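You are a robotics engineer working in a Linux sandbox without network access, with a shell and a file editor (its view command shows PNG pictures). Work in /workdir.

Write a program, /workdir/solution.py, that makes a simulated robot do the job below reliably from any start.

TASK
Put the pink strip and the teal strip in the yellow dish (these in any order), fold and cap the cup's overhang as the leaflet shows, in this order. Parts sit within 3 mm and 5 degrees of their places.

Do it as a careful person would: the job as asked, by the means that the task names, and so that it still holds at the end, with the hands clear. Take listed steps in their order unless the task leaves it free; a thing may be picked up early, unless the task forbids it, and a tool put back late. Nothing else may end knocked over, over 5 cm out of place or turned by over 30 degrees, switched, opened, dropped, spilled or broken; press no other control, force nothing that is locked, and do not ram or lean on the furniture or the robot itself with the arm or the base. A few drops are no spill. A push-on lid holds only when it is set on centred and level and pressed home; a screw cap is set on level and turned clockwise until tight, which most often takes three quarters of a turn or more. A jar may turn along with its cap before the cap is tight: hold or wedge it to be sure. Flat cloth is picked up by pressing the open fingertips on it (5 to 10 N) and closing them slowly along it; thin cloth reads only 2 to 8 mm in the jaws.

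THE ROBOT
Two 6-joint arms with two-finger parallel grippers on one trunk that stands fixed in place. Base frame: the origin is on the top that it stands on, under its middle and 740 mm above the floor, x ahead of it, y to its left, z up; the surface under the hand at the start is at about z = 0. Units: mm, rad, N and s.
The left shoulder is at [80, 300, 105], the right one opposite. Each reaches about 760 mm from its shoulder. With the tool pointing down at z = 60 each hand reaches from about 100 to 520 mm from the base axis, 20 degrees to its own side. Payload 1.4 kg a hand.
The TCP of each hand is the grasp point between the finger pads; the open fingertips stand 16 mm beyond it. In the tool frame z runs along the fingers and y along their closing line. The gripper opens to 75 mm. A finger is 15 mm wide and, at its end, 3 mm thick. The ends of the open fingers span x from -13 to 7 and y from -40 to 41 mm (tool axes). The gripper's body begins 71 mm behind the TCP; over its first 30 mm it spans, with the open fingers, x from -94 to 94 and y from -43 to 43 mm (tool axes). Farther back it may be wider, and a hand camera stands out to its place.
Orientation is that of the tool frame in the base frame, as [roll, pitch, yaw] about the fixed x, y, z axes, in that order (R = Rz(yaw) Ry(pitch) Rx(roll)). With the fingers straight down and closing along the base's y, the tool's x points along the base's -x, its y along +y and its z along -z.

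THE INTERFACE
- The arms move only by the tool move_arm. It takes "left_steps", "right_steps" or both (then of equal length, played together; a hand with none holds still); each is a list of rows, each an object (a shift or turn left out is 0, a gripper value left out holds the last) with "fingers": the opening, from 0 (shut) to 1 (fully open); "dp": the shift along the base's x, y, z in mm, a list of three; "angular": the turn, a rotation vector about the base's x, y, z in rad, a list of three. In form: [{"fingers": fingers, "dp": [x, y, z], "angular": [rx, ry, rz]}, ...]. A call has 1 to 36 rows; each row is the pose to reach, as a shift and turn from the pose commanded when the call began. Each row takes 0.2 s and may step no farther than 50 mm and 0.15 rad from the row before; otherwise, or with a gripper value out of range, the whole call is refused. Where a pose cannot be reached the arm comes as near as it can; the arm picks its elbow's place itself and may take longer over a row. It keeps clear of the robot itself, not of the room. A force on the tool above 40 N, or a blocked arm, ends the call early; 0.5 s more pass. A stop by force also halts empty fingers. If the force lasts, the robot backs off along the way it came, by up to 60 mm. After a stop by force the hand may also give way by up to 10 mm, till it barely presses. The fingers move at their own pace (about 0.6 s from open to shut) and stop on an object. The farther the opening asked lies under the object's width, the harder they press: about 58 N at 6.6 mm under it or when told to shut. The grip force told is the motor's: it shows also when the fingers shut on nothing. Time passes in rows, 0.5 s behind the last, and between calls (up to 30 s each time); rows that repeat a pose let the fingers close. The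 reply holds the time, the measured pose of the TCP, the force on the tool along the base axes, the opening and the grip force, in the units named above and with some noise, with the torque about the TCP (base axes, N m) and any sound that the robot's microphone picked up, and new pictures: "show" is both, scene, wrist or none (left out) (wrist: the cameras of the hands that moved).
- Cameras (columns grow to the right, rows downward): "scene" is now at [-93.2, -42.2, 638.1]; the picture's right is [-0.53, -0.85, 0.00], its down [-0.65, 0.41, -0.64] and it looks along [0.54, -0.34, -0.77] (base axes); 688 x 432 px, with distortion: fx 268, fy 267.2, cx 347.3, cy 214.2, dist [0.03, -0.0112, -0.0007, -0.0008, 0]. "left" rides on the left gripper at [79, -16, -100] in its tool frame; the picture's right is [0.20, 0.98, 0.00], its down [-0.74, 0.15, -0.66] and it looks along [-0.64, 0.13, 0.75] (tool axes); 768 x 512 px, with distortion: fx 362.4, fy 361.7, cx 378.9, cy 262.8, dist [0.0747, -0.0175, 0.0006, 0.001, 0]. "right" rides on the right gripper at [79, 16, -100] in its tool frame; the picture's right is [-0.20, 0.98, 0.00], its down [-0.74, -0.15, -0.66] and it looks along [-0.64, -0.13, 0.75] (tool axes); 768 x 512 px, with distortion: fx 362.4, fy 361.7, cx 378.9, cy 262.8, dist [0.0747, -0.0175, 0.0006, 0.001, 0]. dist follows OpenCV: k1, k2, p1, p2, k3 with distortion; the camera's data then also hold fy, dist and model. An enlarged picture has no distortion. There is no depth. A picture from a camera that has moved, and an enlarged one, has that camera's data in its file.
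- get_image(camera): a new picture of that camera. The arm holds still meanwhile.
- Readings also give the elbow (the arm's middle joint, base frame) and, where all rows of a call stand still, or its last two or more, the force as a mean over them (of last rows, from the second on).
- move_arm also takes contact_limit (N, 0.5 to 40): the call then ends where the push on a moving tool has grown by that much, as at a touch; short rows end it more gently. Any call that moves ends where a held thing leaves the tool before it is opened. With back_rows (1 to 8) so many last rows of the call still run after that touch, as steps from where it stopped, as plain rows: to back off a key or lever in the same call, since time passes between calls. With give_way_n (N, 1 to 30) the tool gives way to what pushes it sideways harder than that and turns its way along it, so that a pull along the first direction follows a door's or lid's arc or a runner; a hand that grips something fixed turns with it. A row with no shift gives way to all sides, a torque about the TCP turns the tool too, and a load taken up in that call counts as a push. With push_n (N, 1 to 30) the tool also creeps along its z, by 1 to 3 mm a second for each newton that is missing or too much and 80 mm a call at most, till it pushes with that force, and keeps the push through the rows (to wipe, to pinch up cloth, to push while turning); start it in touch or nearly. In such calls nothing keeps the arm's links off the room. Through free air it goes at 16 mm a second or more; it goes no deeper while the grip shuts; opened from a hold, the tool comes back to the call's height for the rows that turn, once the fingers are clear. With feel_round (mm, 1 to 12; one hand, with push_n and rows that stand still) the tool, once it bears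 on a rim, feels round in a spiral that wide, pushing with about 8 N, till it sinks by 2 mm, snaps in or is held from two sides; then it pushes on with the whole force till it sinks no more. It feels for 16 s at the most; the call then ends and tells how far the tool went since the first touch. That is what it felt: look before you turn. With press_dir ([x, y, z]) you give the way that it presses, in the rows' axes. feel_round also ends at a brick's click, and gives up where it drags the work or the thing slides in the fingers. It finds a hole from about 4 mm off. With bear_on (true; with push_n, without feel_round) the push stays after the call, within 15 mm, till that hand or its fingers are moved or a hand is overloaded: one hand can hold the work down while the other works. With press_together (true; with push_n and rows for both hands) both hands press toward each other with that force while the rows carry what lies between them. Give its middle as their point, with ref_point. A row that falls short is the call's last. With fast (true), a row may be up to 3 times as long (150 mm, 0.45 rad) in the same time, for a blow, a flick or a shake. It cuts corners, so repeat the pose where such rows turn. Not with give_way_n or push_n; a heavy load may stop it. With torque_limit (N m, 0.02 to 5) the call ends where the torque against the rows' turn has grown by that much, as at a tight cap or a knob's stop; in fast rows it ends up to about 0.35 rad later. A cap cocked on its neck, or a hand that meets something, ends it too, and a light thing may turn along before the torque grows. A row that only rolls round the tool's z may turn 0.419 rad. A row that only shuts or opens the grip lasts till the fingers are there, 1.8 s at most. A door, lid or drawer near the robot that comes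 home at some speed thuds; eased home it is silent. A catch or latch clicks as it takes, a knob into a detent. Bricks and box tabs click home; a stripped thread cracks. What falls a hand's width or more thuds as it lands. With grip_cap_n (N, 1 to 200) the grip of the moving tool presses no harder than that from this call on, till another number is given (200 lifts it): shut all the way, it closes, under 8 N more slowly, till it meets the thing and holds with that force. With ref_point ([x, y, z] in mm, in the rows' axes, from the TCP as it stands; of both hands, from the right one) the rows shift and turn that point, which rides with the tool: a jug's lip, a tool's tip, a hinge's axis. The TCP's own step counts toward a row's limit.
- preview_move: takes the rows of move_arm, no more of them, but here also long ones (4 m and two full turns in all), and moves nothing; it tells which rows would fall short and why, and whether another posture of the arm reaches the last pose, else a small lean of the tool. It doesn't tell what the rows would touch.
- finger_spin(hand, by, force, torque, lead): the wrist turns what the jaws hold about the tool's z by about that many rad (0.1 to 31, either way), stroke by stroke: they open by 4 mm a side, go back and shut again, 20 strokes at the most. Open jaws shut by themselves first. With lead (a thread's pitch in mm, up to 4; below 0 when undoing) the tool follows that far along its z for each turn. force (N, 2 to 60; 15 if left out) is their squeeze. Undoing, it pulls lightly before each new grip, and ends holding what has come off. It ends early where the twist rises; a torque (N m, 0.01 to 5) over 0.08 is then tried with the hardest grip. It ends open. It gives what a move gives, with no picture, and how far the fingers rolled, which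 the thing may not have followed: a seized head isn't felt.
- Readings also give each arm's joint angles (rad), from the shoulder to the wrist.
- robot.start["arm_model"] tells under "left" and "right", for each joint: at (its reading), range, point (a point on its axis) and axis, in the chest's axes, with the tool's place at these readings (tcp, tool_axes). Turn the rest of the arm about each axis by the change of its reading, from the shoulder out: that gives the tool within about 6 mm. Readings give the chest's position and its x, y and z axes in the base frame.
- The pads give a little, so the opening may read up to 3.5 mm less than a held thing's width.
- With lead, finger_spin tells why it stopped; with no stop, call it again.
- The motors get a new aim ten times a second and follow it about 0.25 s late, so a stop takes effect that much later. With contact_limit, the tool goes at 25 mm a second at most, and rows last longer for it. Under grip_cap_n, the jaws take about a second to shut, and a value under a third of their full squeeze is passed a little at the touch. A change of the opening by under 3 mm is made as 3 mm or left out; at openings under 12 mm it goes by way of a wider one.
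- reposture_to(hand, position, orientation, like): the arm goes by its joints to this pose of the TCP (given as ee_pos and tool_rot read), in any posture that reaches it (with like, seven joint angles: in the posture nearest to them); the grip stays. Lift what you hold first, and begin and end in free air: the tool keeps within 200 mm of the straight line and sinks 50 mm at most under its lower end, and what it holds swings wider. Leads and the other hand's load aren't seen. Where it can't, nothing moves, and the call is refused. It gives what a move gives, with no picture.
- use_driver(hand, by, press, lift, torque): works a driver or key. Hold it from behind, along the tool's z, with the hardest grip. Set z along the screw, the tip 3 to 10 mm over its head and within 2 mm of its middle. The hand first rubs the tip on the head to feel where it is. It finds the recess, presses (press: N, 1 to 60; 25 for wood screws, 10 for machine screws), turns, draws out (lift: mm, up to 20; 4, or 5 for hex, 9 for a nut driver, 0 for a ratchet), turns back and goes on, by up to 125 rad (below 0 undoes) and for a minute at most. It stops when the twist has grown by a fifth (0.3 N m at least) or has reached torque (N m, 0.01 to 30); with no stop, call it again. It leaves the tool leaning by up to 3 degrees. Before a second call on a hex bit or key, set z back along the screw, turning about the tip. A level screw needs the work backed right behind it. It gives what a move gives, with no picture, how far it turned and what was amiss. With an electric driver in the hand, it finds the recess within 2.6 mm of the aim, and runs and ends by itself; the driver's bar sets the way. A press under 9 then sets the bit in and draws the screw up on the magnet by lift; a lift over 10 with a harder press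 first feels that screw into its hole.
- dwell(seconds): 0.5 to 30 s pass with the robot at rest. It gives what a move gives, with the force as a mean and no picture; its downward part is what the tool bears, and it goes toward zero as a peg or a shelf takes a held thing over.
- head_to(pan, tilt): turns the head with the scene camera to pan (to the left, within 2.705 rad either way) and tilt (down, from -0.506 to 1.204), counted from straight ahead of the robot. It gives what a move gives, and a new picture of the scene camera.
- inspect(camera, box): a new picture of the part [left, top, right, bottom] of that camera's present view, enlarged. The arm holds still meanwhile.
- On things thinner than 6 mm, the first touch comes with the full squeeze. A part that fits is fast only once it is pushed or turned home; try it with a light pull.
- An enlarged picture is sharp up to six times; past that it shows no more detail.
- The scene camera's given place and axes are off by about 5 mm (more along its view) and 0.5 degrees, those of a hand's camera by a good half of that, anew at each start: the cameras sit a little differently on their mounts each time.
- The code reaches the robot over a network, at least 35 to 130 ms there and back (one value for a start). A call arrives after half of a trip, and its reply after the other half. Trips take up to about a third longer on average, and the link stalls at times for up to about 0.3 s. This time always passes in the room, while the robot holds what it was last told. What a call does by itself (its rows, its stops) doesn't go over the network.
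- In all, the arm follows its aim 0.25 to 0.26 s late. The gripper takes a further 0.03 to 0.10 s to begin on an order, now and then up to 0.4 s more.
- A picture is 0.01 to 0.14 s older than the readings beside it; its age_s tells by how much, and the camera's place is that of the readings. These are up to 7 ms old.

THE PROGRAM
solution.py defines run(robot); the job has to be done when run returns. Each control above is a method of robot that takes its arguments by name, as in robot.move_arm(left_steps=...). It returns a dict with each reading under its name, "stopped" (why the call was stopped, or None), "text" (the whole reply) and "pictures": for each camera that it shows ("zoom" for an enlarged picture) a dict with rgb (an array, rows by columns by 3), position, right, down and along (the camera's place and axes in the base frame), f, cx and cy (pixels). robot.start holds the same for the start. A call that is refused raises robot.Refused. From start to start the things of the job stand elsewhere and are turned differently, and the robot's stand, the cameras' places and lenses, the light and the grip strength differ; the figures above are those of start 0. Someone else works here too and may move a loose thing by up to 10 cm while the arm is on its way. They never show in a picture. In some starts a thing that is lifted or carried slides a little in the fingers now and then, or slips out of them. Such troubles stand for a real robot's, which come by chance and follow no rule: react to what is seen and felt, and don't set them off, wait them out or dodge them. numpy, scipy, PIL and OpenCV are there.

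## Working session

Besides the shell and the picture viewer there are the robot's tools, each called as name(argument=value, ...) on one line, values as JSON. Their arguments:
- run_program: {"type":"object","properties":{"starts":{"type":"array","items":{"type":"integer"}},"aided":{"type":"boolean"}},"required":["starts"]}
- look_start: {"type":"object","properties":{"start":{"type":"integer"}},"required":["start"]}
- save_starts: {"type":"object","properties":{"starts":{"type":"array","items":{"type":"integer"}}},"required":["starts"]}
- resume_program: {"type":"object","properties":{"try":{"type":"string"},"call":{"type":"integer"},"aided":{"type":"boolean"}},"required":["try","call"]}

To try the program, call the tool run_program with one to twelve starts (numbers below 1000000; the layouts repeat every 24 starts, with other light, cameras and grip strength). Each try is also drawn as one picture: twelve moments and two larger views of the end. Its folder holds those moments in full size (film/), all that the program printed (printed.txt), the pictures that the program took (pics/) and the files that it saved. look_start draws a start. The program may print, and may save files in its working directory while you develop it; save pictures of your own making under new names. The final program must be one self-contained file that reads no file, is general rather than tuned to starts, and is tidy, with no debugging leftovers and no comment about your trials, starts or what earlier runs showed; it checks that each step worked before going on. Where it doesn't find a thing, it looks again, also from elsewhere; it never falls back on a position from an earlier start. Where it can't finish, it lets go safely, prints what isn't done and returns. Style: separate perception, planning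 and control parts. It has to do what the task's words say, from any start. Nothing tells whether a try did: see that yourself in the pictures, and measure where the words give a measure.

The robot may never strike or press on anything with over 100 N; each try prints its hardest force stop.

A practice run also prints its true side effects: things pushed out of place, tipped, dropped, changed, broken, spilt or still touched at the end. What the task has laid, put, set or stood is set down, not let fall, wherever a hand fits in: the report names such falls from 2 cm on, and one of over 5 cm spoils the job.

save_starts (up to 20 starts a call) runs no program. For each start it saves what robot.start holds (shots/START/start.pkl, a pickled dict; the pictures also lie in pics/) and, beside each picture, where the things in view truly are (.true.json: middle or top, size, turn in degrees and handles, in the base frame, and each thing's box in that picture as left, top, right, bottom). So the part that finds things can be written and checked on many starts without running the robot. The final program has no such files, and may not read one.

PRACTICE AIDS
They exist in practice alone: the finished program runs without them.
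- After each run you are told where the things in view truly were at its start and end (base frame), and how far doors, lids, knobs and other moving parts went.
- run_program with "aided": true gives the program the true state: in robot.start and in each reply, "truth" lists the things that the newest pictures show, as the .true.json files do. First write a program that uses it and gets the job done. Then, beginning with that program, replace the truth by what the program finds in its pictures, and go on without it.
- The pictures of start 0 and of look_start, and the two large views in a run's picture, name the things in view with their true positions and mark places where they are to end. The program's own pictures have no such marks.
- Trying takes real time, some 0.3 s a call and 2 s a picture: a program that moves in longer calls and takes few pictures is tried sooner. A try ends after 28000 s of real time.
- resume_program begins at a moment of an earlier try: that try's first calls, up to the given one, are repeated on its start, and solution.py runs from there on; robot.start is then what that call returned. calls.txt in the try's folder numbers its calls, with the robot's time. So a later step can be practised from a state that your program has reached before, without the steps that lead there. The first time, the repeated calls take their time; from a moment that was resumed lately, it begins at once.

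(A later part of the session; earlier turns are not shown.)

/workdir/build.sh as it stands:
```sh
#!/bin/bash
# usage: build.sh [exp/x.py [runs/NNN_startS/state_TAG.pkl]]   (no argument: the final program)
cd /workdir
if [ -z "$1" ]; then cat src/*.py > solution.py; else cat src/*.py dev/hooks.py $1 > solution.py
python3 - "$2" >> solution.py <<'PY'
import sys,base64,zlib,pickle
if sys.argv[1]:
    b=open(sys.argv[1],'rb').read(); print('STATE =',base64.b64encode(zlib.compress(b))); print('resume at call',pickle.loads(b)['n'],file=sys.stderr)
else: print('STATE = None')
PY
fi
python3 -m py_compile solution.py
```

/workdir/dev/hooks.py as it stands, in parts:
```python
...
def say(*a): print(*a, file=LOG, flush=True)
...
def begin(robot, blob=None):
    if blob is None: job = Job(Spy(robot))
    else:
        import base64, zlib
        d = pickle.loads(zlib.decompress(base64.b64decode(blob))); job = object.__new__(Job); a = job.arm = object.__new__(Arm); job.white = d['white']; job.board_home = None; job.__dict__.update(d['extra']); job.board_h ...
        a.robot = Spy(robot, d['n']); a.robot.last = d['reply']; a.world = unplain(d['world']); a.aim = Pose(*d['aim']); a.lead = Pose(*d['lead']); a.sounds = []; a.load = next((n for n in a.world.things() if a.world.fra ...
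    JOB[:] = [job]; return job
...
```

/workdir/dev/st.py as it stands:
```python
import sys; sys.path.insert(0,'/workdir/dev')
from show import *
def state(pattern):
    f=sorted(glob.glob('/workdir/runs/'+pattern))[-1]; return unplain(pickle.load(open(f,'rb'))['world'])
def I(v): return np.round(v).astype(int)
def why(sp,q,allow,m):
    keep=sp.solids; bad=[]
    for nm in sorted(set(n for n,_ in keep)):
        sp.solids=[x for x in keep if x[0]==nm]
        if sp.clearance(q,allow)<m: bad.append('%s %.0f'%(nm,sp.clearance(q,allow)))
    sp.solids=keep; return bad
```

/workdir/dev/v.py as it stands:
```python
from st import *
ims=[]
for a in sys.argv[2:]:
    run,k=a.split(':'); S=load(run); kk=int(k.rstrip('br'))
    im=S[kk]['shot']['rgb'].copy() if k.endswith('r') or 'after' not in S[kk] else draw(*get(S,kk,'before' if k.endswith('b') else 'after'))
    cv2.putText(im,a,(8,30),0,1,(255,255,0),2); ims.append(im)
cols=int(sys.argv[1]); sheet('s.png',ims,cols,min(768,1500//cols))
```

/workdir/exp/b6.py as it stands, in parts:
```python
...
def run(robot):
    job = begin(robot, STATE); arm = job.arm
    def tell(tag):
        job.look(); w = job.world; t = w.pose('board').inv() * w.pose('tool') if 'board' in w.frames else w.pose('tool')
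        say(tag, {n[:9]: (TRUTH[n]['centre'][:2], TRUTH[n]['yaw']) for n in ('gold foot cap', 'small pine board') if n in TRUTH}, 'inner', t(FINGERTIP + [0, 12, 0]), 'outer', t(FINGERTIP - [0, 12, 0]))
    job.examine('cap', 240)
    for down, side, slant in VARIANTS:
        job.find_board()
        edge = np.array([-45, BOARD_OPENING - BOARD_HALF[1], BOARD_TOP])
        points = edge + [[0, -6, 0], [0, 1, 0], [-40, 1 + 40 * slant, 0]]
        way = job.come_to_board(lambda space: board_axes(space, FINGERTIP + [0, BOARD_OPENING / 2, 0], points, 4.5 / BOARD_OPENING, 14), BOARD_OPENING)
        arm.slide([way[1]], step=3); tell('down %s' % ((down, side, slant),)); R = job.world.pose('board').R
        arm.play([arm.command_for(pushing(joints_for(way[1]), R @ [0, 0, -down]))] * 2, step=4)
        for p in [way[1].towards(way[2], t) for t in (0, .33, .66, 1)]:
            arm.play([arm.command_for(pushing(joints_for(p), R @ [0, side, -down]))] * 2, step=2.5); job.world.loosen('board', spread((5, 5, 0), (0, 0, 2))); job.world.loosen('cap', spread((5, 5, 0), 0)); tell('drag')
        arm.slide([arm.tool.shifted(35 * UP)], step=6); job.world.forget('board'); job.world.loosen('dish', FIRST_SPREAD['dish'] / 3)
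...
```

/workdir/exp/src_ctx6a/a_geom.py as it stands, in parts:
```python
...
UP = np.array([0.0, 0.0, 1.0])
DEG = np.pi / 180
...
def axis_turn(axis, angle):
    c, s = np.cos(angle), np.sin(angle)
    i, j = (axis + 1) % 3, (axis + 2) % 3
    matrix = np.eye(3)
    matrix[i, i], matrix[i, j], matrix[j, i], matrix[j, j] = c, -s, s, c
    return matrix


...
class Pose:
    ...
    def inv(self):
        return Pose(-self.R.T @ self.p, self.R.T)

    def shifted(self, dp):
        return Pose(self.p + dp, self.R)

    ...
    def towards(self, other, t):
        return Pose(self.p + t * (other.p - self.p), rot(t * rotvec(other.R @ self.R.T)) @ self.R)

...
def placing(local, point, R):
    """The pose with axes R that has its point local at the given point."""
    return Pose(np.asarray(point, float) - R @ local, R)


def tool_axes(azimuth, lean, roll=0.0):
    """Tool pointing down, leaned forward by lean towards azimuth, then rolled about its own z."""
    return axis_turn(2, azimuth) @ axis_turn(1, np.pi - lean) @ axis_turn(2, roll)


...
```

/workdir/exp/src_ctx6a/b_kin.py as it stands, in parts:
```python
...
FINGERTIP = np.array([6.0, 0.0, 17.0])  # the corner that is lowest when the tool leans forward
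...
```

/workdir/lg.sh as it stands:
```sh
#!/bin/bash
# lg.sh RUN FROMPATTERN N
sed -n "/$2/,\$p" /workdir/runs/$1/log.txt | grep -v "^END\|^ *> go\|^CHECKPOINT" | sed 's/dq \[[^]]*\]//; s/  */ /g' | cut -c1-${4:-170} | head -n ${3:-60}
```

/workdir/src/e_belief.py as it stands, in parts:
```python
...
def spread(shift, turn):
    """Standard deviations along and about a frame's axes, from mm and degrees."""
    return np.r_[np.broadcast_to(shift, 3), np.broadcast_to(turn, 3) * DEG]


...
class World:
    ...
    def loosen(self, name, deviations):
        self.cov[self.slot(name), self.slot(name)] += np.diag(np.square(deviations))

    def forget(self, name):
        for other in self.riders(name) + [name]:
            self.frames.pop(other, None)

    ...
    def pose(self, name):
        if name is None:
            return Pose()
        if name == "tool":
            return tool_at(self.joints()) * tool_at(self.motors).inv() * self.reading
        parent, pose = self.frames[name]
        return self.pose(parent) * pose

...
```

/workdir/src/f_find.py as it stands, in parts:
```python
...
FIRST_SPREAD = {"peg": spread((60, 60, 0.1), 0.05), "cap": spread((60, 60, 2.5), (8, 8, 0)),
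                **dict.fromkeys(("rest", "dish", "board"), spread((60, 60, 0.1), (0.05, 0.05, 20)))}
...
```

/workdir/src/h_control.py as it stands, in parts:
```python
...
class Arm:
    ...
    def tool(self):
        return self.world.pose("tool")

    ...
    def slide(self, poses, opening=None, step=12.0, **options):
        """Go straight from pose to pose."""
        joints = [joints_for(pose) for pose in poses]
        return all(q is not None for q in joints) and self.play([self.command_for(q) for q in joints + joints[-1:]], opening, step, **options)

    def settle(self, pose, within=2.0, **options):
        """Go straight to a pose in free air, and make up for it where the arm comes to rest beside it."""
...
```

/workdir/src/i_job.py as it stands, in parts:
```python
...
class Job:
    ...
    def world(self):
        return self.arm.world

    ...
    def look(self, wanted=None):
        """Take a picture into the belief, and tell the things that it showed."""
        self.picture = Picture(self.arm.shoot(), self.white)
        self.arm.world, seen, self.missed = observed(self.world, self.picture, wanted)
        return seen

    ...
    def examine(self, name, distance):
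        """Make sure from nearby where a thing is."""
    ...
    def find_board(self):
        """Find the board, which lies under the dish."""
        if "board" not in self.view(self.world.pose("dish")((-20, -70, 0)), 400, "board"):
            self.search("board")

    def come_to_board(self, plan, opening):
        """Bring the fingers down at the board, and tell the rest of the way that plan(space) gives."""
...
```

resume_program(try="035_start8", call=108, aided=true)

```text
start 8: the program ran to its end; ended at 320 s after 36 calls; force stops 0; side effects: none; picture: runs/037_start8/film.png
truly, at the start (base frame, mm): pink strip middle [291.0, -223.0, 84.0], turned 8.0 degrees; dish top [773.0, -134.0, 12.0], turned -2.0 degrees; teal strip middle [290.0, -191.0, 82.0], turned -159.0 degrees; purple cup peg middle [526.0, -152.0, 91.0], turned -42.0 degrees; slim cup middle [285.0, -211.0, 50.0], turned -75.0 degrees; gold foot cap middle [804.0, -261.0, 14.0], turned -18.0 degrees; sixth vinyl tab middle [376.0, -211.0, 60.0], turned to -4.0 degrees (shut 90.0, open 0.0); fifth vinyl tab middle [372.0, -198.0, 73.0], turned to -4.0 degrees (shut 90.0, open 0.0); seventh vinyl tab middle [376.0, -211.0, 41.0], turned to -4.0 degrees (shut 90.0, open 0.0); fourth vinyl tab middle [367.0, -179.0, 73.0], turned to -4.0 degrees (shut 90.0, open 0.0); third vinyl tab middle [364.0, -166.0, 60.0], turned to -4.0 degrees (shut 90.0, open 0.0); leaflet middle [437.0, 141.0, 133.0], turned -3.0 degrees; wooden cup rest middle [290.0, -209.0, 23.0], turned 15.0 degrees; small pine board middle [771.0, -180.0, 4.0], turned -2.0 degrees; yellow dish middle [773.0, -134.0, 23.0], turned -2.0 degrees
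truly, at the end (base frame, mm): pink strip middle [735.0, -100.0, 15.0], turned 43.0 degrees; dish top [769.0, -115.0, 12.0], turned -7.0 degrees; teal strip middle [733.0, -111.0, 28.0], turned 118.0 degrees; purple cup peg middle [526.0, -152.0, 91.0], turned -42.0 degrees; slim cup middle [527.0, -152.0, 113.0], turned -71.0 degrees; gold foot cap middle [789.0, -244.0, 14.0], turned -23.0 degrees; small pine board middle [763.0, -160.0, 4.0], turned -7.0 degrees; leaflet middle [437.0, 141.0, 133.0], turned -3.0 degrees; yellow dish middle [769.0, -115.0, 23.0], turned -7.0 degrees; wooden cup rest middle [290.0, -210.0, 23.0], turned 15.0 degrees
truly, parts that move: sixth vinyl tab turns from 90 (shut) to 0 (open) degrees: -4 at the start, -4 to 90 on the way, 90 at the end; fifth vinyl tab turns from 90 (shut) to 0 (open) degrees: -4 at the start, -4 to 90 on the way, 90 at the end; seventh vinyl tab turns from 90 (shut) to 0 (open) degrees: -4 at the start, -4 to 90 on the way, 90 at the end; fourth vinyl tab turns from 90 (shut) to 0 (open) degrees: -4 at the start, -4 to 90 on the way, 90 at the end; third vinyl tab turns from 90 (shut) to 0 (open) degrees: -4 at the start, -4 to 90 on the way, 90 at the end; second vinyl tab turns from 90 (shut) to 0 (open) degrees: 90 at the start, 90 to 90 on the way, 90 at the end; first vinyl tab turns from 90 (shut) to 0 (open) degrees: 90 at the start, 90 to 90 on the way, 90 at the end; eighth vinyl tab turns from 90 (shut) to 0 (open) degrees: 90 at the start, 90 to 90 on the way, 90 at the end
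```

```bash
cd /workdir && grep -v "^END\|pic \|> " runs/037_start8/log.txt | sed 's/  */ /g; s/gold foot/cap/; s/small pin/b/' | cut -c1-170
```

```text
 #109 t256 r30 p [ 723.4 -240.3 107.9] w 0.0/46 F [-11. 0. -2.] off [-0.8 -0.2 -1.6] dq [ 0 -5 15 -11 1 -2]
 #111 t260 r12 p [ 563.8 -234.4 214.3] w 0.0/46 F [ 1. -0. -0.] off [-0.4 0.5 -1.3] dq [ 1 -3 7 -4 4 4]
 #113 t265 r17 p [ 717.8 -291.2 60.5] w 24.1/0 F [-7. -0. -0.] off [1.7 0.8 1.2] dq [ 0 8 -17 9 -2 3]
 #115 t269 r10 p [ 713.1 -290.8 27.3] w 24.1/0 F [3. 0. 1.] off [-0.1 0.3 1.1] dq [ 0 -4 7 -5 0 2]
 #116 t270 r4 p [ 713.8 -284.8 28. ] w 24.1/0 F [ 8. -1. -0.] off [-0.1 -0.2 0.6] dq [ 0 -3 5 -4 0 -1]
down (6, 1, 0.5) {'cap': ([804.0, -261.0], -18.0), 'b': ([771.0, -180.0], -2.0)} inner [-46.1 -97.1 8.4] outer [ -46. -120.7 4. ]
 #118 t273 r10 p [ 710.2 -285.5 24.1] w 24.1/1 F [4. 0. 7.] off [18.7 -0.2 22.4] dq [ -1 -13 8 -58 -4 3]
 #119 t274 r3 p [ 710.3 -284.3 23.9] w 24.1/2 F [-4. -1. 7.] off [18.9 -3. 21.6] dq [ -1 -8 -1 -50 5 1]
drag {'cap': ([804.0, -261.0], -18.0), 'b': ([771.0, -180.0], -2.0)} inner [-47.9 -96.4 8.2] outer [ -48. -120. 3.8]
 #121 t277 r8 p [ 700.7 -281.8 23.7] w 24.1/2 F [ 4. -3. 8.] off [24.8 -7.3 25.2] dq [ -4 -10 4 -71 11 0]
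drag {'cap': ([804.0, -261.0], -18.0), 'b': ([771.0, -179.0], -2.0)} inner [-56.1 -94.7 8.3] outer [ -56.3 -118.3 4.1]
 #123 t280 r8 p [ 688.9 -279.5 23.8] w 24.5/2 F [ 4. -4. 8.] off [ 27.1 -11.9 25.3] dq [ -5 -6 -5 -68 23 -3]
drag {'cap': ([804.0, -260.0], -18.0), 'b': ([771.0, -178.0], -2.0)} inner [-66.7 -93. 8.4] outer [ -67.3 -116.7 4.6]
 #125 t282 r8 p [ 672.7 -270.4 23.7] w 24.5/2 F [ 4. -3. 8.] off [25.4 -9.7 25. ] dq [ -4 -10 2 -70 21 -1]
drag {'cap': ([800.0, -254.0], -20.0), 'b': ([770.0, -172.0], -4.0)} inner [-82.6 -85.1 8.3] outer [ -83.1 -108.7 4.4]
 #127 t286 r12 p [ 671.3 -270.5 56. ] w 24.1/0 F [-3. -1. -0.] off [-0.6 0.4 -2.3] dq [ 0 1 3 -3 -2 0]
 #128 t290 r17 p [ 562.4 -231.4 210.8] w 24.1/0 F [ 0. 0. -1.] off [ 1.5 2. -1.1] dq [ 4 2 -2 -2 6 4]
 #130 t296 r19 p [ 707.8 -282.8 59.7] w 24.1/0 F [-6. -0. -1.] off [-1.3 -0.2 -0. ] dq [-1 -8 16 -9 -2 2]
 #132 t299 r10 p [ 708.5 -279. 27.5] w 24.1/0 F [-1. 0. 1.] off [-0.1 0.8 0.6] dq [ 1 -3 4 -3 1 1]
 #133 t301 r4 p [ 710. -272.7 28.1] w 24.1/0 F [1. 0. 1.] off [0.1 0.4 0.4] dq [ 0 0 -1 1 -1 -3]
down (12, 3, 0.5) {'cap': ([799.0, -253.0], -21.0), 'b': ([769.0, -170.0], -4.0)} inner [-44.1 -96.3 9. ] outer [ -44. -119.9 4.6]
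 #135 t305 r18 p [ 702.3 -273.1 20. ] w 24.1/1 F [ 3. -1. 15.] off [38.7 3.2 37.8] dq [ -1 -14 -5 -93 -11 10]
 #136 t307 r7 p [ 702.5 -270.5 20.2] w 24.1/1 F [-3. -4. 12.] off [38. -6.7 36. ] dq [ -4 -11 -10 -86 12 3]
drag {'cap': ([799.0, -252.0], -21.0), 'b': ([769.0, -170.0], -4.0)} inner [-48.9 -94.8 8.2] outer [ -48.9 -118.3 3.4]
 #138 t310 r9 p [ 693.7 -267.9 19.6] w 24.5/3 F [ 3. -6. 15.] off [ 46.7 -11.7 41.4] dq [ -7 -16 -3 -113 18 -1]
drag {'cap': ([798.0, -252.0], -21.0), 'b': ([769.0, -169.0], -4.0)} inner [-57.1 -93.1 8.3] outer [ -57.1 -116.6 3.7]
 #140 t313 r7 p [ 683. -265.3 19.8] w 24.8/4 F [ 3. -6. 15.] off [ 49.1 -16. 41.7] dq [ -8 -14 -6 -115 31 -4]
drag {'cap': ([798.0, -252.0], -21.0), 'b': ([769.0, -169.0], -4.0)} inner [-67.3 -91.8 8.5] outer [ -67.7 -115.4 4.4]
 #142 t316 r8 p [ 670.5 -258.7 19.5] w 24.8/4 F [ 3. -7. 14.] off [ 50. -16.5 41. ] dq [ -9 -11 -12 -110 32 -5]
drag {'cap': ([797.0, -248.0], -22.0), 'b': ([769.0, -165.0], -5.0)} inner [-79.7 -86.7 8.6] outer [ -80.2 -110.3 4.5]
 #144 t320 r17 p [ 669.6 -259.5 53.2] w 24.1/0 F [8. 0. 0.] off [-1.6 -0.4 -1.4] dq [-1 -3 9 -5 -2 0]
```

```bash
cd /workdir && for s in 9 20 17 8; do echo == $s; grep -A7 "come_to_board 24" runs/035_start$s/log.txt | grep "#[0-9]* t" | grep -v "w 0.0" | sed 's/  */ /g' | cut -c1-130 | head -n 9; done; echo; grep "#" runs/034_start9/log.txt | grep -v pic | sed 's/  */ /g' | cut -c1-130 | sed -n 3,12p;  grep "#" runs/029_start9/log.txt | grep -v pic | sed 's/  */ /g' | cut -c1-130 | tail -n 6
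```

```text
== 9
 #109 t266 r16 p [ 670.1 -283.5 53.6] w 24.0/0 F [ 9. -0. 1.] off [-0.2 0.2 -0.1] dq [-1 0 0 0 -2 3]
 #111 t270 r10 p [ 669.4 -283.2 23.9] w 24.0/0 F [-1. -1. 1.] off [0. 0.4 1.6] dq [ 0 0 -5 4 1 3]
 #112 t278 r36 p [ 660. -279.6 15.1] w 23.8/0 F [ 4. -4. 14.] off [ 45.7 -10.3 30.1] dq [ -5 -11 -10 -98 21 0]
 #113 t285 r35 p [ 586.1 -245.6 14.8] w 24.1/1 F [ 3. -3. 11.] off [49.9 -3.6 27.8] dq [ -3 -9 -6 -111 18 5]
 #114 t289 r15 p [ 585.3 -244.7 48.8] w 24.0/0 F [ 5. -0. 1.] off [-1.2 0.3 -1.6] dq [ 0 -1 5 -3 0 0]
 #119 t303 r15 p [ 611.8 -260.2 53.2] w 24.0/0 F [ 0. -0. 0.] off [-0.8 -0.3 0.9] dq [-1 -3 3 0 -1 2]
 #121 t307 r10 p [ 611. -260.3 21.4] w 24.0/0 F [-0. 1. 0.] off [-0.3 -0.3 1.1] dq [-1 -3 3 -1 -1 4]
 #122 t314 r36 p [ 601.7 -254.2 15.3] w 23.8/0 F [-1. -5. 13.] off [ 46.2 -11.1 27.2] dq [ -5 -11 -7 -98 36 1]
 #123 t317 r8 p [ 589.4 -242.9 15.3] w 24.1/2 F [ 6. -4. 12.] off [49.2 -7.8 26.7] dq [ -6 -8 -9 -103 29 2]
== 20
 #110 t250 r16 p [ 696.3 -292.7 61.5] w 24.2/0 F [1. 1. 2.] off [-1. 1.7 0.1] dq [ 1 4 -10 11 -2 3]
 #112 t254 r10 p [ 695.6 -293.3 28.5] w 24.2/0 F [8. 1. 1.] off [-0.8 0.5 -0.4] dq [ 0 1 -2 4 -1 2]
 #113 t262 r36 p [ 688.4 -288.4 20.1] w 23.8/0 F [-1. -4. 18.] off [41. -7.8 38.8] dq [ -4 -14 -13 -85 14 4]
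 #114 t269 r36 p [ 620.2 -246. 21.4] w 24.2/1 F [ 6. -3. 12.] off [52.7 -4.1 37.5] dq [ -4 -8 -12 -117 22 10]
 #115 t270 r2 p [ 617.2 -244.5 21.1] w 24.2/1 F [ 6. -2. 13.] off [52. -3.6 37.2] dq [ -5 -8 -13 -113 20 10]
 #144 t330 r14 p [ 633. -259.1 58.1] w 24.2/0 F [-1. -1. 1.] off [-0.7 -0.7 0.2] dq [-2 -1 2 0 -6 -1]
 #146 t333 r10 p [ 633. -257.1 29.6] w 24.2/0 F [-1. -1. 1.] off [-0.7 1.3 1.4] dq [ 0 -1 -2 4 -6 -2]
 #147 t341 r36 p [ 625.2 -251. 21.6] w 23.8/0 F [ 2. -5. 16.] off [ 40.5 -10.6 29. ] dq [ -4 -9 -13 -79 41 3]
 #148 t343 r8 p [ 617. -241.7 22.3] w 23.8/0 F [ 5. -4. 12.] off [ 45.1 -11.1 29.3] dq [ -6 -7 -14 -89 41 5]
== 17
 #137 t334 r35 p [ 633.5 -273.6 65.4] w 24.1/0 F [-5. 1. -1.] off [-0.3 -0.4 1.2] dq [-1 2 -8 9 -1 1]
 #139 t337 r10 p [ 630.5 -271.4 29.3] w 24.1/0 F [ 1. -1. 1.] off [-0.2 -0.6 -0.2] dq [ 0 0 0 0 1 -1]
 #140 t345 r36 p [ 615.4 -262.6 24.7] w 23.8/0 F [ 5. -3. 12.] off [44.3 -5.2 28.5] dq [ -4 -8 -10 -94 11 1]
 #141 t349 r19 p [ 574. -248.6 24.8] w 24.4/2 F [ 6. -2. 11.] off [46.3 -1.7 27.7] dq [ -5 -6 -12 -97 5 4]
 #142 t353 r14 p [ 574. -248.6 59.1] w 24.1/0 F [5. 0. 0.] off [ 0.4 -0.3 -0.4] dq [-1 4 -7 7 -2 -3]
 #151 t380 r34 p [ 601.9 -260.7 64.9] w 24.1/0 F [-4. 0. -0.] off [0.7 0. 1.9] dq [ 0 2 -9 9 -1 -1]
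 #153 t383 r10 p [ 598.2 -260.8 30.4] w 24.1/0 F [-6. -0. -1.] off [-0.3 -1.2 0.4] dq [-1 -1 0 1 0 1]
 #154 t391 r36 p [ 587.1 -253. 25.4] w 23.8/0 F [ 6. -4. 11.] off [45.3 -7.2 28.8] dq [ -5 -6 -16 -89 22 0]
 #155 t393 r11 p [ 566.8 -244.4 25.6] w 24.4/2 F [ 6. -4. 11.] off [47.4 -6.1 28.5] dq [ -6 -7 -11 -100 23 0]
== 8
 #113 t265 r17 p [ 707.7 -292.8 59.8] w 24.1/0 F [-1. 0. 1.] off [0.9 0.6 0.9] dq [ 0 1 -3 0 0 4]
 #115 t268 r10 p [ 704.5 -291.5 27.6] w 24.1/0 F [-9. 0. -0.] off [-0.3 0.1 1. ] dq [ 0 -5 8 -6 0 1]
 #116 t276 r36 p [ 697.2 -287.8 19.5] w 24.1/0 F [-3. -4. 15.] off [45. -5.3 42.8] dq [ -4 -19 -3 -107 3 5]
 #117 t284 r36 p [ 624.4 -261.9 17.4] w 24.1/1 F [10. -2. 9.] off [54.2 -5.9 38.2] dq [ -3 -6 -12 -124 19 -6]
 #118 t285 r4 p [ 618.9 -260.4 17.2] w 24.1/1 F [ 8. -2. 10.] off [55.7 -6.4 37.8] dq [ -4 -4 -13 -128 19 -8]
 #144 t362 r36 p [ 682.5 -276.4 119. ] w 24.1/0 F [-10. 1. -3.] off [-1.8 -0.1 0.8] dq [ 1 -5 5 1 4 1]
 #145 t364 r5 p [ 705.5 -284.3 59.9] w 24.1/0 F [-5. 0. -1.] off [ 0.1 0.3 -0.3] dq [ 0 -3 8 -7 0 0]
 #147 t367 r10 p [ 702.3 -283.4 27.3] w 24.1/0 F [ 1. -0. 1.] off [ 0.2 -0. 1. ] dq [ 0 1 -3 2 -2 -3]
 #148 t375 r36 p [ 693.6 -277.8 18.8] w 24.1/0 F [-3. -4. 17.] off [44.7 -4.4 43. ] dq [ -5 -20 -2 -106 1 6]

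 #18 t39 r10 p [ 678. -284.9 21.3] w 22.3/0 F [-1. 0. 0.] off [-0.7 0.5 1.3] dq [ 0 -4 4 -1 0 1]
 #20 t44 r20 p [ 672. -285.7 12.9] w 22.6/2 F [-0. 0. 14.] off [45.9 4.3 36.6] dq [ 0 -13 -10 -101 -13 13]
 #21 t47 r10 p [ 671.5 -281.4 12.9] w 22.2/0 F [-4. -4. 18.] off [44. -7.8 36.7] dq [ -5 -17 -7 -96 12 3]
 #23 t49 r8 p [ 668. -278.6 13.5] w 22.3/0 F [ 4. -4. 13.] off [53. -9.6 36.8] dq [ -4 -13 -5 -123 22 4]
 #25 t52 r8 p [ 657.2 -272.3 13.7] w 22.6/2 F [ 6. -4. 12.] off [54.6 -7.7 36.4] dq [ -4 -9 -11 -122 19 4]
 #27 t54 r8 p [ 644.8 -266.1 14. ] w 22.6/2 F [ 8. -3. 10.] off [54.5 -6.1 36.2] dq [ -5 -9 -10 -122 15 5]
 #29 t56 r8 p [ 631.2 -259.8 13.7] w 22.6/2 F [ 5. -2. 13.] off [53.3 -4.3 35.5] dq [ -3 -11 -7 -121 16 5]
 #31 t59 r10 p [ 632.3 -249.6 48.6] w 22.3/0 F [-0. -1. -2.] off [ 0.2 -1. -1.5] dq [ 0 1 0 -1 2 1]
 #32 t63 r16 p [ 592.4 -240.3 208.7] w 22.3/0 F [-1. 0. -1.] off [ 1.2 -0.3 -1.9] dq [ 1 1 2 -4 5 -1]
 #24 t58 r25 p [ 683.8 -281.8 46.8] w 0.0/41 F [ 2. -0. 0.] off [-0.6 0.3 0. ] dq [ 0 -2 4 -2 -1 4]
 #26 t61 r9 p [ 684.2 -279.6 23. ] w 0.0/41 F [-1. -0. 2.] off [-0.2 1. 2.1] dq [ 1 -4 4 -2 2 4]
 #27 t67 r26 p [ 673.6 -281.7 10.4] w 0.0/40 F [ 2. 0. 20.] off [63.3 1.3 47.6] dq [ 0 -19 -9 -141 0 1]
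 #28 t70 r13 p [ 646.1 -279.2 11.2] w 0.0/41 F [ 5. 0. 18.] off [66.6 1.7 46.7] dq [ 0 -16 -12 -147 1 -1]
 #29 t73 r12 p [ 655.3 -279.3 50.3] w 0.0/40 F [-2. -0. -1.] off [ 0.7 -0.6 -1. ] dq [ 0 2 -1 -1 2 -2]
 #30 t79 r25 p [ 694.9 -246.1 132.7] w 0.0/40 F [ 5. -0. -0.] off [-0.8 -0. -2.5] dq [ 0 -1 6 -4 1 -4]
```

```bash
cd /workdir && cat > exp/b7.py <<'E'
@guarded
def run(robot):
    job = begin(robot, STATE); arm = job.arm
    def tell(tag, w_):
        job.look(); w = job.world; t = w.pose('board').inv() * w.pose('tool') if 'board' in w.frames else w.pose('tool')
        say(tag, {n[:9]: (TRUTH[n]['centre'][:2], TRUTH[n]['yaw']) for n in ('gold foot cap', 'small pine board') if n in TRUTH}, 'inner', t(FINGERTIP + [0, w_ / 2, 0]), 'outer', t(FINGERTIP - [0, w_ / 2, 0]))
    job.examine('cap', 240)
    for w_, z, drop, yaw, lean in VARIANTS:
        job.find_board()
        def plan(space):
            B = space.world.pose('board'); axes = B.R @ axis_turn(0, drop / w_) @ tool_axes(yaw * DEG, lean * DEG)
            P = [placing(FINGERTIP - [0, w_ / 2, 0], B(p), axes) for p in ((-50, -127, z), (-50, -120, z), (-85, -108, z))]
            return [P[0].shifted(30 * UP), *P]
        way = job.come_to_board(plan, w_)
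        if not way: say('no way'); continue
        arm.settle(way[1], 1, step=3); tell('down %s' % ((w_, z, drop, yaw, lean),), w_)
        for p in [way[1].towards(way[2], t) for t in (.5, 1)]:
            arm.slide([p], step=2.5); job.world.loosen('board', spread((5, 5, 0), (0, 0, 2))); job.world.loosen('cap', spread((5, 5, 0), 0)); tell('drag', w_)
        arm.slide([arm.tool.shifted(35 * UP)], step=6); job.world.forget('board'); job.world.loosen('dish', FIRST_SPREAD['dish'] / 3)
VARIANTS = [(55, 5, 5, 0, 46), (55, 2, 8, 0, 46), (40, 3, 7, -12, 46), (40, 3, 7, 12, 48)]
E
./build.sh exp/b7.py runs/035_start8/state_pick_cap_cap_108.pkl
```

```text
resume at call 108
```

resume_program(try="035_start8", call=108, aided=true)

```text
start 8: the program ran to its end; ended at 363 s after 59 calls; force stops 0; side effects: none; picture: runs/038_start8/film.png
truly, at the start (base frame, mm): pink strip middle [291.0, -223.0, 84.0], turned 8.0 degrees; dish top [773.0, -134.0, 12.0], turned -2.0 degrees; teal strip middle [290.0, -191.0, 82.0], turned -159.0 degrees; purple cup peg middle [526.0, -152.0, 91.0], turned -42.0 degrees; slim cup middle [285.0, -211.0, 50.0], turned -75.0 degrees; gold foot cap middle [804.0, -261.0, 14.0], turned -18.0 degrees; sixth vinyl tab middle [376.0, -211.0, 60.0], turned to -4.0 degrees (shut 90.0, open 0.0); fifth vinyl tab middle [372.0, -198.0, 73.0], turned to -4.0 degrees (shut 90.0, open 0.0); seventh vinyl tab middle [376.0, -211.0, 41.0], turned to -4.0 degrees (shut 90.0, open 0.0); fourth vinyl tab middle [367.0, -179.0, 73.0], turned to -4.0 degrees (shut 90.0, open 0.0); third vinyl tab middle [364.0, -166.0, 60.0], turned to -4.0 degrees (shut 90.0, open 0.0); leaflet middle [437.0, 141.0, 133.0], turned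 -3.0 degrees; wooden cup rest middle [290.0, -209.0, 23.0], turned 15.0 degrees; small pine board middle [771.0, -180.0, 4.0], turned -2.0 degrees; yellow dish middle [773.0, -134.0, 23.0], turned -2.0 degrees
truly, at the end (base frame, mm): pink strip middle [734.0, -101.0, 15.0], turned 42.0 degrees; dish top [767.0, -117.0, 12.0], turned -9.0 degrees; teal strip middle [732.0, -114.0, 27.0], turned 117.0 degrees; purple cup peg middle [526.0, -152.0, 91.0], turned -42.0 degrees; slim cup middle [527.0, -152.0, 113.0], turned -71.0 degrees; gold foot cap middle [783.0, -246.0, 14.0], turned -25.0 degrees; small pine board middle [760.0, -163.0, 4.0], turned -9.0 degrees; leaflet middle [437.0, 141.0, 133.0], turned -3.0 degrees; yellow dish middle [767.0, -117.0, 23.0], turned -9.0 degrees; wooden cup rest middle [290.0, -210.0, 23.0], turned 15.0 degrees
truly, parts that move: sixth vinyl tab turns from 90 (shut) to 0 (open) degrees: -4 at the start, -4 to 90 on the way, 90 at the end; fifth vinyl tab turns from 90 (shut) to 0 (open) degrees: -4 at the start, -4 to 90 on the way, 90 at the end; seventh vinyl tab turns from 90 (shut) to 0 (open) degrees: -4 at the start, -4 to 90 on the way, 90 at the end; fourth vinyl tab turns from 90 (shut) to 0 (open) degrees: -4 at the start, -4 to 90 on the way, 90 at the end; third vinyl tab turns from 90 (shut) to 0 (open) degrees: -4 at the start, -4 to 90 on the way, 90 at the end; second vinyl tab turns from 90 (shut) to 0 (open) degrees: 90 at the start, 90 to 90 on the way, 90 at the end; first vinyl tab turns from 90 (shut) to 0 (open) degrees: 90 at the start, 90 to 90 on the way, 90 at the end; eighth vinyl tab turns from 90 (shut) to 0 (open) degrees: 90 at the start, 90 to 90 on the way, 90 at the end
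```

```bash
cd /workdir && grep "^down\|^drag\|no way\|Error" runs/038_start8/log.txt | sed 's/  */ /g; s/gold foot/cap/; s/small pin/b/' | cut -c1-170
```

```text
down (55, 5, 5, 0, 46) {'cap': ([804.0, -261.0], -18.0), 'b': ([771.0, -180.0], -2.0)} inner [-49.6 -65.8 10.8] outer [ -49.4 -120.6 6.2]
drag {'cap': ([802.0, -260.0], -19.0), 'b': ([770.0, -178.0], -2.0)} inner [-64.5 -61.8 10. ] outer [ -64.5 -116.6 5.2]
drag {'cap': ([798.0, -258.0], -20.0), 'b': ([767.0, -176.0], -4.0)} inner [-81.4 -56.8 10.6] outer [ -81.9 -111.6 5.9]
down (55, 2, 8, 0, 46) {'cap': ([797.0, -257.0], -20.0), 'b': ([767.0, -175.0], -4.0)} inner [-49.3 -66.2 9.9] outer [ -49.3 -120.6 2.2]
drag {'cap': ([796.0, -257.0], -21.0), 'b': ([766.0, -174.0], -4.0)} inner [-65.9 -60.8 8.9] outer [ -65.8 -115.3 1.2]
drag {'cap': ([793.0, -255.0], -22.0), 'b': ([765.0, -172.0], -5.0)} inner [-82. -58.6 11.2] outer [ -82.3 -113.1 3.6]
down (40, 3, 7, -12, 46) {'cap': ([792.0, -254.0], -22.0), 'b': ([764.0, -172.0], -6.0)} inner [-40.9 -82.2 10.3] outer [ -49.4 -120.7 3.5]
drag {'cap': ([789.0, -252.0], -23.0), 'b': ([763.0, -170.0], -6.0)} inner [-59.1 -79.1 9.2] outer [ -67.8 -117.6 2.8]
drag {'cap': ([785.0, -250.0], -24.0), 'b': ([761.0, -167.0], -8.0)} inner [-75.5 -75.1 9.2] outer [ -84.1 -113.6 2.8]
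down (40, 3, 7, 12, 48) {'cap': ([785.0, -249.0], -24.0), 'b': ([761.0, -166.0], -8.0)} inner [-56.7 -82.4 9.4] outer [ -48.6 -121. 2.7]
drag {'cap': ([785.0, -249.0], -24.0), 'b': ([761.0, -166.0], -8.0)} inner [-72.2 -78.7 8.3] outer [ -64.3 -117.4 2. ]
drag {'cap': ([783.0, -246.0], -25.0), 'b': ([760.0, -163.0], -9.0)} inner [-89. -77.6 8.4] outer [ -81.4 -116.4 2.3]
```

```bash
cd /workdir && sed -i 's/^VARIANTS.*/VARIANTS = [(1.5, 0.5, .5), (3, 1, .5), (0.5, 0, .5)]/; s/(0, .33, .66, 1)/(0, .5, 1)/' exp/b6.py && ./build.sh exp/b6.py runs/035_start8/state_pick_cap_cap_108.pkl
```

```text
resume at call 108
```

resume_program(try="035_start8", call=108, aided=true)

```text
start 8: the program ran to its end; ended at 337 s after 47 calls; force stops 0; side effects: none; picture: runs/039_start8/film.png
truly, at the start (base frame, mm): pink strip middle [291.0, -223.0, 84.0], turned 8.0 degrees; dish top [773.0, -134.0, 12.0], turned -2.0 degrees; teal strip middle [290.0, -191.0, 82.0], turned -159.0 degrees; purple cup peg middle [526.0, -152.0, 91.0], turned -42.0 degrees; slim cup middle [285.0, -211.0, 50.0], turned -75.0 degrees; gold foot cap middle [804.0, -261.0, 14.0], turned -18.0 degrees; sixth vinyl tab middle [376.0, -211.0, 60.0], turned to -4.0 degrees (shut 90.0, open 0.0); fifth vinyl tab middle [372.0, -198.0, 73.0], turned to -4.0 degrees (shut 90.0, open 0.0); seventh vinyl tab middle [376.0, -211.0, 41.0], turned to -4.0 degrees (shut 90.0, open 0.0); fourth vinyl tab middle [367.0, -179.0, 73.0], turned to -4.0 degrees (shut 90.0, open 0.0); third vinyl tab middle [364.0, -166.0, 60.0], turned to -4.0 degrees (shut 90.0, open 0.0); leaflet middle [437.0, 141.0, 133.0], turned -3.0 degrees; wooden cup rest middle [290.0, -209.0, 23.0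], turned 15.0 degrees; small pine board middle [771.0, -180.0, 4.0], turned -2.0 degrees; yellow dish middle [773.0, -134.0, 23.0], turned -2.0 degrees
truly, at the end (base frame, mm): pink strip middle [735.0, -81.0, 15.0], turned 37.0 degrees; dish top [767.0, -100.0, 12.0], turned -13.0 degrees; teal strip middle [733.0, -94.0, 27.0], turned 112.0 degrees; purple cup peg middle [526.0, -152.0, 91.0], turned -42.0 degrees; slim cup middle [527.0, -152.0, 113.0], turned -71.0 degrees; gold foot cap middle [774.0, -229.0, 14.0], turned -29.0 degrees; small pine board middle [758.0, -142.0, 4.0], turned -13.0 degrees; leaflet middle [437.0, 141.0, 133.0], turned -3.0 degrees; yellow dish middle [767.0, -100.0, 23.0], turned -13.0 degrees; wooden cup rest middle [290.0, -210.0, 23.0], turned 15.0 degrees
truly, parts that move: sixth vinyl tab turns from 90 (shut) to 0 (open) degrees: -4 at the start, -4 to 90 on the way, 90 at the end; fifth vinyl tab turns from 90 (shut) to 0 (open) degrees: -4 at the start, -4 to 90 on the way, 90 at the end; seventh vinyl tab turns from 90 (shut) to 0 (open) degrees: -4 at the start, -4 to 90 on the way, 90 at the end; fourth vinyl tab turns from 90 (shut) to 0 (open) degrees: -4 at the start, -4 to 90 on the way, 90 at the end; third vinyl tab turns from 90 (shut) to 0 (open) degrees: -4 at the start, -4 to 90 on the way, 90 at the end; second vinyl tab turns from 90 (shut) to 0 (open) degrees: 90 at the start, 90 to 90 on the way, 90 at the end; first vinyl tab turns from 90 (shut) to 0 (open) degrees: 90 at the start, 90 to 90 on the way, 90 at the end; eighth vinyl tab turns from 90 (shut) to 0 (open) degrees: 90 at the start, 90 to 90 on the way, 90 at the end
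```

```bash
cd /workdir && grep "^down\|^drag\|no way\|Error" runs/039_start8/log.txt | sed 's/  */ /g; s/gold foot/cap/; s/small pin/b/' | cut -c1-170; ./lg.sh 035_start3 "> pick_cap" 22 130;  ./lg.sh 035_start20 "> put_cap" 36 150
```

```text
down (1.5, 0.5, 0.5) {'cap': ([805.0, -261.0], -18.0), 'b': ([771.0, -180.0], -2.0)} inner [-45.9 -97.1 9.8] outer [ -45.8 -120.7 5.4]
drag {'cap': ([805.0, -261.0], -18.0), 'b': ([771.0, -180.0], -2.0)} inner [-45.5 -96.5 8.3] outer [ -45.5 -120.1 4. ]
drag {'cap': ([801.0, -258.0], -19.0), 'b': ([769.0, -176.0], -3.0)} inner [-61.3 -91.2 8.3] outer [ -61.5 -114.9 4.3]
drag {'cap': ([796.0, -252.0], -21.0), 'b': ([768.0, -169.0], -5.0)} inner [-79.3 -82.9 8.4] outer [ -79.6 -106.5 4.3]
down (3, 1, 0.5) {'cap': ([794.0, -250.0], -22.0), 'b': ([766.0, -167.0], -6.0)} inner [-44.5 -96.5 8.8] outer [ -44.4 -120. 4.4]
drag {'cap': ([794.0, -250.0], -22.0), 'b': ([766.0, -167.0], -6.0)} inner [-45.3 -95.5 8.3] outer [ -45.3 -119. 3.7]
drag {'cap': ([792.0, -247.0], -23.0), 'b': ([766.0, -164.0], -6.0)} inner [-62.1 -91.1 8.3] outer [ -62.3 -114.7 4.1]
drag {'cap': ([789.0, -241.0], -24.0), 'b': ([765.0, -156.0], -8.0)} inner [-81.9 -82.8 8.4] outer [ -82.1 -106.5 4.3]
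down (0.5, 0, 0.5) {'cap': ([787.0, -240.0], -25.0), 'b': ([764.0, -155.0], -9.0)} inner [-42.7 -96.4 10.9] outer [ -42.5 -119.9 6.4]
drag {'cap': ([787.0, -240.0], -25.0), 'b': ([764.0, -155.0], -9.0)} inner [-44.3 -95.7 8.3] outer [ -44.3 -119.3 3.9]
drag {'cap': ([782.0, -236.0], -27.0), 'b': ([761.0, -150.0], -11.0)} inner [-62.5 -90.5 8.5] outer [ -62.8 -114.1 4.5]
drag {'cap': ([775.0, -229.0], -29.0), 'b': ([758.0, -143.0], -13.0)} inner [-81.7 -81.3 8.5] outer [ -82. -105. 4.5]
 > pick_cap cap
 > examine cap 240
 #106 t255 r31 p [ 678.1 -267.4 92.4] w 0.0/45 F [-1. 1. 1.] off [-1.3 0.8 0.7] 
 pic 41 #107 cap(1.9,0.3)[15. 4. -2.] 
 > draw_board 23.89058736540801
 > find_board
 #108 t258 r12 p [ 529.6 -234.4 204.2] w 0.0/45 F [1. 0. 0.] off [ 1.3 0.8 -0.8] 
 pic 42 #109 dish(1.9,0.5)[13. 7.] cap(1.6,0.5)[14. 5. -2.] board(new)[13. 4.] 
 > come_to_board 24.0
 > take cap 72.0 25
 < take False
 < pick_cap False
 > pick_cap cap
 > examine cap 240
 #110 t262 r12 p [ 678.2 -269.4 92. ] w 0.0/44 F [1. 0. 2.] off [-0.2 -0.5 -0.1] 
 pic 43 #111 cap(1.7,0.2)[14. 5. -1.] 
 > draw_board 23.48211327388617
 > find_board
 #112 t266 r12 p [ 528.4 -234.7 205.7] w 0.0/45 F [2. 0. 1.] off [ 1.1 -0.8 0.1] 
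 pic 44 #113 dish(2.5,0.5)[13. 7.] cap(1.8,0.5)[14. 5. -1.] board(new)[13. 4.] 
 > come_to_board 24.0
 > take cap 72.0 25
 > put_cap cap
 #131 t305 r25 p [ 515.4 -106.3 234.4] w 58.9/26 F [ 0. -0. -1.] off [-1.2 1.5 -2.4] 
 pic 50 #132 cap(0.1,0.0)[-1. -1. -0.] cup(3.7,0.4)[-2. 1. 0.] 
 #133 t306 r4 p [ 513.9 -108.5 226.6] w 58.9/26 F [3. 2. 1.] off [-0.9 -0.9 -0.9] 
 pic 51 #134 cap(0.0,0.0)[-0. -1. -0.] cup(2.1,0.5)[-2. 1. 0.] 
 #135 t309 r9 p [ 515.5 -109.8 214.8] w 58.9/26 F [-1. -0. 1.] off [-0. -0.6 1.5] 
 #136 t311 r4 p [ 515.6 -109.7 214.5] w 74.9/0 F [-2. -0. -2.] off [ 0.1 -0.5 1.2] 
 > back_off 50
 #137 t313 r6 p [ 480.3 -126.1 244.3] w 74.9/0 F [0. 0. 0.] off [ 1.1 -0.3 -0.3] 
 > press_cap
 #138 t316 r14 p [ 519.7 -107.9 251.3] w 0.0/16 F [-6. -2. -6.] off [-0.8 0.2 -0.8] 
 pic 52 #139 dish(7.9,11.4)[-1. -0.] cap(3.1,0.3)[-3. -1. 1.] 
 < press_cap False
 < put_cap False
 > pick_cap cap
 > examine cap 240
 #140 t321 r19 p [ 457.9 -156.8 287. ] w 0.0/16 F [-3. 1. -3.] off [ 0.1 -0.3 -0. ] 
 pic 53 #141 dish(1.5,0.3)[-2. 0.] cap(1.1,0.2)[-2. -0. 0.] 
 > draw_board 10.0
 > find_board
 #142 t326 r9 p [ 518.9 -227.9 217.6] w 0.0/16 F [2. 0. 1.] off [-2.9 -0.4 0.7] 
 pic 54 #143 dish(1.7,0.2)[-3. 0.] board(new)[-3. -1.] 
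 > come_to_board 24.0
 #144 t330 r14 p [ 633. -259.1 58.1] w 24.2/0 F [-1. -1. 1.] off [-0.7 -0.7 0.2] 
 pic 55 #145 
 #146 t333 r10 p [ 633. -257.1 29.6] w 24.2/0 F [-1. -1. 1.] off [-0.7 1.3 1.4] 
 #147 t341 r36 p [ 625.2 -251. 21.6] w 23.8/0 F [ 2. -5. 16.] off [ 40.5 -10.6 29. ] 
 #148 t343 r8 p [ 617. -241.7 22.3] w 23.8/0 F [ 5. -4. 12.] off [ 45.1 -11.1 29.3] 
 #149 t347 r15 p [ 617.1 -240.7 58.2] w 24.2/0 F [-4. -1. -1.] off [-1.4 0.7 1. ] 
 > take cap 72.0 25
 < take False
 < pick_cap False
 > pick_cap cap
 > examine cap 240
 #150 t352 r20 p [ 452.2 -152. 285.8] w 24.2/0 F [ 0. 0. -1.] off [ 0.3 -1.7 -0.4] 
 pic 56 #151 cap(10.3,0.6)[-2. 1. 0.] 
```

```bash
cd /workdir && export PYTHONPATH=$PYTHONPATH:dev && ./lg.sh 035_start13 "> pick_cup" 52 140; ./lg.sh 035_start62 "> survey" 40 120 | grep -v "^ *#"; python3 dev/v.py 3 035_start20:52 035_start20:53 035_start13:28 035_start13:29 035_start62:3 035_start62:6
```

```text
 > pick_cup cup
 > examine rest 270
 #55 t118 r32 p [ 228.6 -208.4 150.5] w 13.4/0 F [2. 0. 2.] off [0.8 0.1 0.4] 
 pic 22 #56 peg(6.1,0.6)[ 5. -5.] rest(4.2,0.5)[ 4. -7.] MISSED {'cup'}
 > take cup 75.0 200
 > reach cup 75.0
 #57 t124 r27 p [ 287.6 -152.9 101.9] w 75.0/0 F [-1. 0. 1.] off [ 0.3 -0.8 0.2] 
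 pic 23 #58 rest(4.1,0.7)[ 5. -7.] MISSED {'cup'}
 #59 t126 r2 p [ 286.9 -152.9 103.4] w 75.0/0 F [-0. 0. -1.] off [-0.3 0.1 -0.9] 
 pic 24 #60 rest(1.0,0.1)[ 5. -7.] MISSED {'cup'}
 #61 t128 r6 p [ 282.1 -152.4 75.9] w 75.0/0 F [1. 0. 1.] off [ 0.5 -0.1 0.6] 
 pic 25 #62 rest(2.3,0.3)[ 5. -6.] MISSED {'cup'}
 #63 t130 r6 p [ 276.7 -151.1 50.8] w 75.0/0 F [ 0. -0. 1.] off [ 0.4 -0.1 0.4] 
 pic 26 #64 rest(1.8,0.2)[ 5. -6.] MISSED {'cup'}
 #65 t132 r4 p [ 276.4 -150.7 51. ] w 53.0/58 F [-1. -2. 0.] off [0.1 0.3 0.6] 
 #66 t134 r6 p [ 283.5 -150.1 83.6] w 53.0/58 F [ 0. 1. -3.] off [ 1.9 0.9 -2.3] 
 pic 27 #67 MISSED {'cup'}
 > put_cup cup
 #68 t142 r34 p [ 496.7 -110.8 275.8] w 52.8/57 F [-1. 0. -6.] off [-3.5 -1.8 -8.3] 
 pic 28 #69 peg(7.4,0.7)[ 6. -5.] cup(12.2,1.2)[-2. 7. 6.] 
 #70 t148 r22 p [498.3 -66.2 292.4] w 52.8/56 F [-1. 0. -0.] off [-2.4 -0. -9.6] 
 pic 29 #71 cup(0.3,0.7)[ 6. -6. 15.] 
 #72 t149 r2 p [498.2 -64.8 292.6] w 52.8/57 F [-2. -1. -3.] off [ -1.9 -0.4 -10.8] 
 #73 t150 r2 p [498. -64.6 294. ] w 52.8/56 F [ 2. 1. -2.] off [ -1.7 -0.1 -10.4] 
 #74 t158 r22 p [497.9 -64.3 133.3] w 52.2/53 F [ 2. 1. -2.] off [ 0.1 1. 12.8] | stopped in row 21 (right hand): the force on the tool chan
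 pic 30 #75 
 #76 t163 r20 p [496.5 -66.1 285.8] w 52.2/52 F [-1. -1. -3.] off [-0.8 -1.6 -9.1] 
 < put_cup False
 > put_cup cup
 #77 t169 r22 p [ 501.4 -110.6 264.6] w 52.2/53 F [ 2. 0. -1.] off [-3.7 -0.7 -7. ] 
 pic 31 #78 peg(6.6,0.6)[ 8. -6.] cup(2.8,5.6)[0. 6. 7.] 
 #79 t175 r22 p [498.9 -66.6 290.6] w 52.2/53 F [-1. 1. -0.] off [-2. -2.1 -9.7] 
 pic 32 #80 cup(1.0,1.0)[ 7. -7. 15.] 
 #81 t177 r2 p [498.1 -63.7 293.4] w 52.2/53 F [-2. -2. -3.] off [-2.5 -1.5 -9.5] 
 #82 t184 r22 p [497.3 -63.2 133.2] w 52.2/53 F [-5. -2. 0.] off [-1.8 -0.2 14.1] | stopped in row 21 (right hand): the force on the tool ch
 pic 33 #83 
 #84 t189 r20 p [499.6 -63.8 285.1] w 52.2/53 F [-1. -2. -4.] off [ 1. -0.3 -9.3] 
 < put_cup False
 > put_cup cup
 #85 t195 r22 p [ 505.5 -109. 263.8] w 52.2/52 F [-4. -3. -4.] off [-1.5 -0.3 -7.5] 
 pic 34 #86 peg(5.2,0.5)[ 8. -6.] cup(1.0,0.3)[0. 5. 7.] 
 #87 t201 r22 p [498.8 -65. 291.1] w 52.2/52 F [4. 2. 0.] off [-0.5 -0.3 -9.2] 
 pic 35 #88 cup(0.3,0.4)[ 6. -6. 15.] 
 #89 t203 r2 p [499.7 -65.9 292.2] w 52.2/52 F [ 0. 1. -1.] off [ 0.1 -2.1 -10.2] 
 #90 t204 r2 p [499.3 -64. 293.5] w 52.2/53 F [ 2. 1. -1.] off [ 0.2 -1.4 -10.3] 
 #91 t211 r22 p [497.8 -63.5 133.1] w 52.1/52 F [-5. -2. -0.] off [ 0.5 -0. 12.9] | stopped in row 21 (right hand): the force on the tool ch
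 pic 36 #92 
 #93 t216 r20 p [498. -64.6 284.5] w 52.1/52 F [-1. -1. -3.] off [ -1. -0.8 -10.2] 
 < put_cup False
 > put_cup cup
 #94 t222 r22 p [ 505.8 -108.3 264.7] w 52.1/52 F [-1. -0. -4.] off [-1.6 0.5 -7.1] 
 pic 37 #95 peg(4.3,0.4)[ 8. -6.] cup(0.6,0.8)[0. 6. 7.] 
> survey
 pic 0 #0 
 pic 1 #4 dish(new) cap(new)[-3. -0. 0.] 
 pic 2 #7 dish(6.9,1.2) cap(7.0,0.9)[ 4. -4. -2.] peg(new)[ 2. -2.] 
 pic 3 #9 dish(6.1,0.6) cap(5.4,1.0)[ 6. -5. -2.] peg(3.5,0.7)[ 3. -3.] 
 pic 4 #11 dish(4.8,0.3)[ 3. -3.] cap(4.1,0.4)[ 3. -4. -1.] peg(2.4,0.4)[ 3. -3.] 
 > search rest
 pic 5 #13 dish(1.7,0.2) cap(1.6,0.2)[ 3. -4. -1.] peg(1.2,0.2)[ 3. -3.] 
 pic 6 #15 dish(2.2,0.3) cap(2.0,0.4)[ 4. -4. -1.] peg(1.2,0.3)[ 3. -3.] 
 pic 7 #17 dish(3.1,0.2)[ 3. -3.] cap(2.7,0.2)[ 3. -4. -1.] peg(2.0,0.3)[ 3. -3.] 
 pic 8 #19 dish(3.7,0.2)[ 1. -2.] peg(3.6,0.3)[ 1. -3.] 
 pic 9 #21 cap(3.2,0.3)[ 1. -3. -1.] peg(2.3,0.3)[ 1. -3.] 
 pic 10 #23 cap(3.1,0.4)[ 1. -3. -1.] peg(2.0,0.4)[ 1. -3.] 
 pic 11 #25 dish(3.7,0.3) cap(3.5,0.3)[ 1. -3. -1.] peg(3.3,0.3)[ 0. -3.] 
 pic 12 #27 dish(2.0,0.4)[ 1. -2.] cap(1.8,0.5)[ 1. -3. -1.] 
 pic 13 #29 cap(2.3,0.2)[ 1. -3. -1.] peg(2.0,0.2)[ 1. -2.] 
 pic 14 #31 dish(5.2,0.5) cap(4.4,0.5)[ 1. -3. -1.] peg(2.8,0.5)[ 1. -3.] 
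 pic 15 #33 dish(1.0,0.1)[ 1. -2.] cap(0.6,0.1)[ 1. -3. -1.] peg(0.9,0.1)[ 0. -3.] 
 pic 16 #35 dish(2.8,0.2)[ 0. -2.] peg(2.4,0.1)[ 0. -2.] 
 pic 17 #37 cap(2.5,0.3)[ 1. -3. -1.] peg(1.7,0.3)[ 0. -3.] 
```

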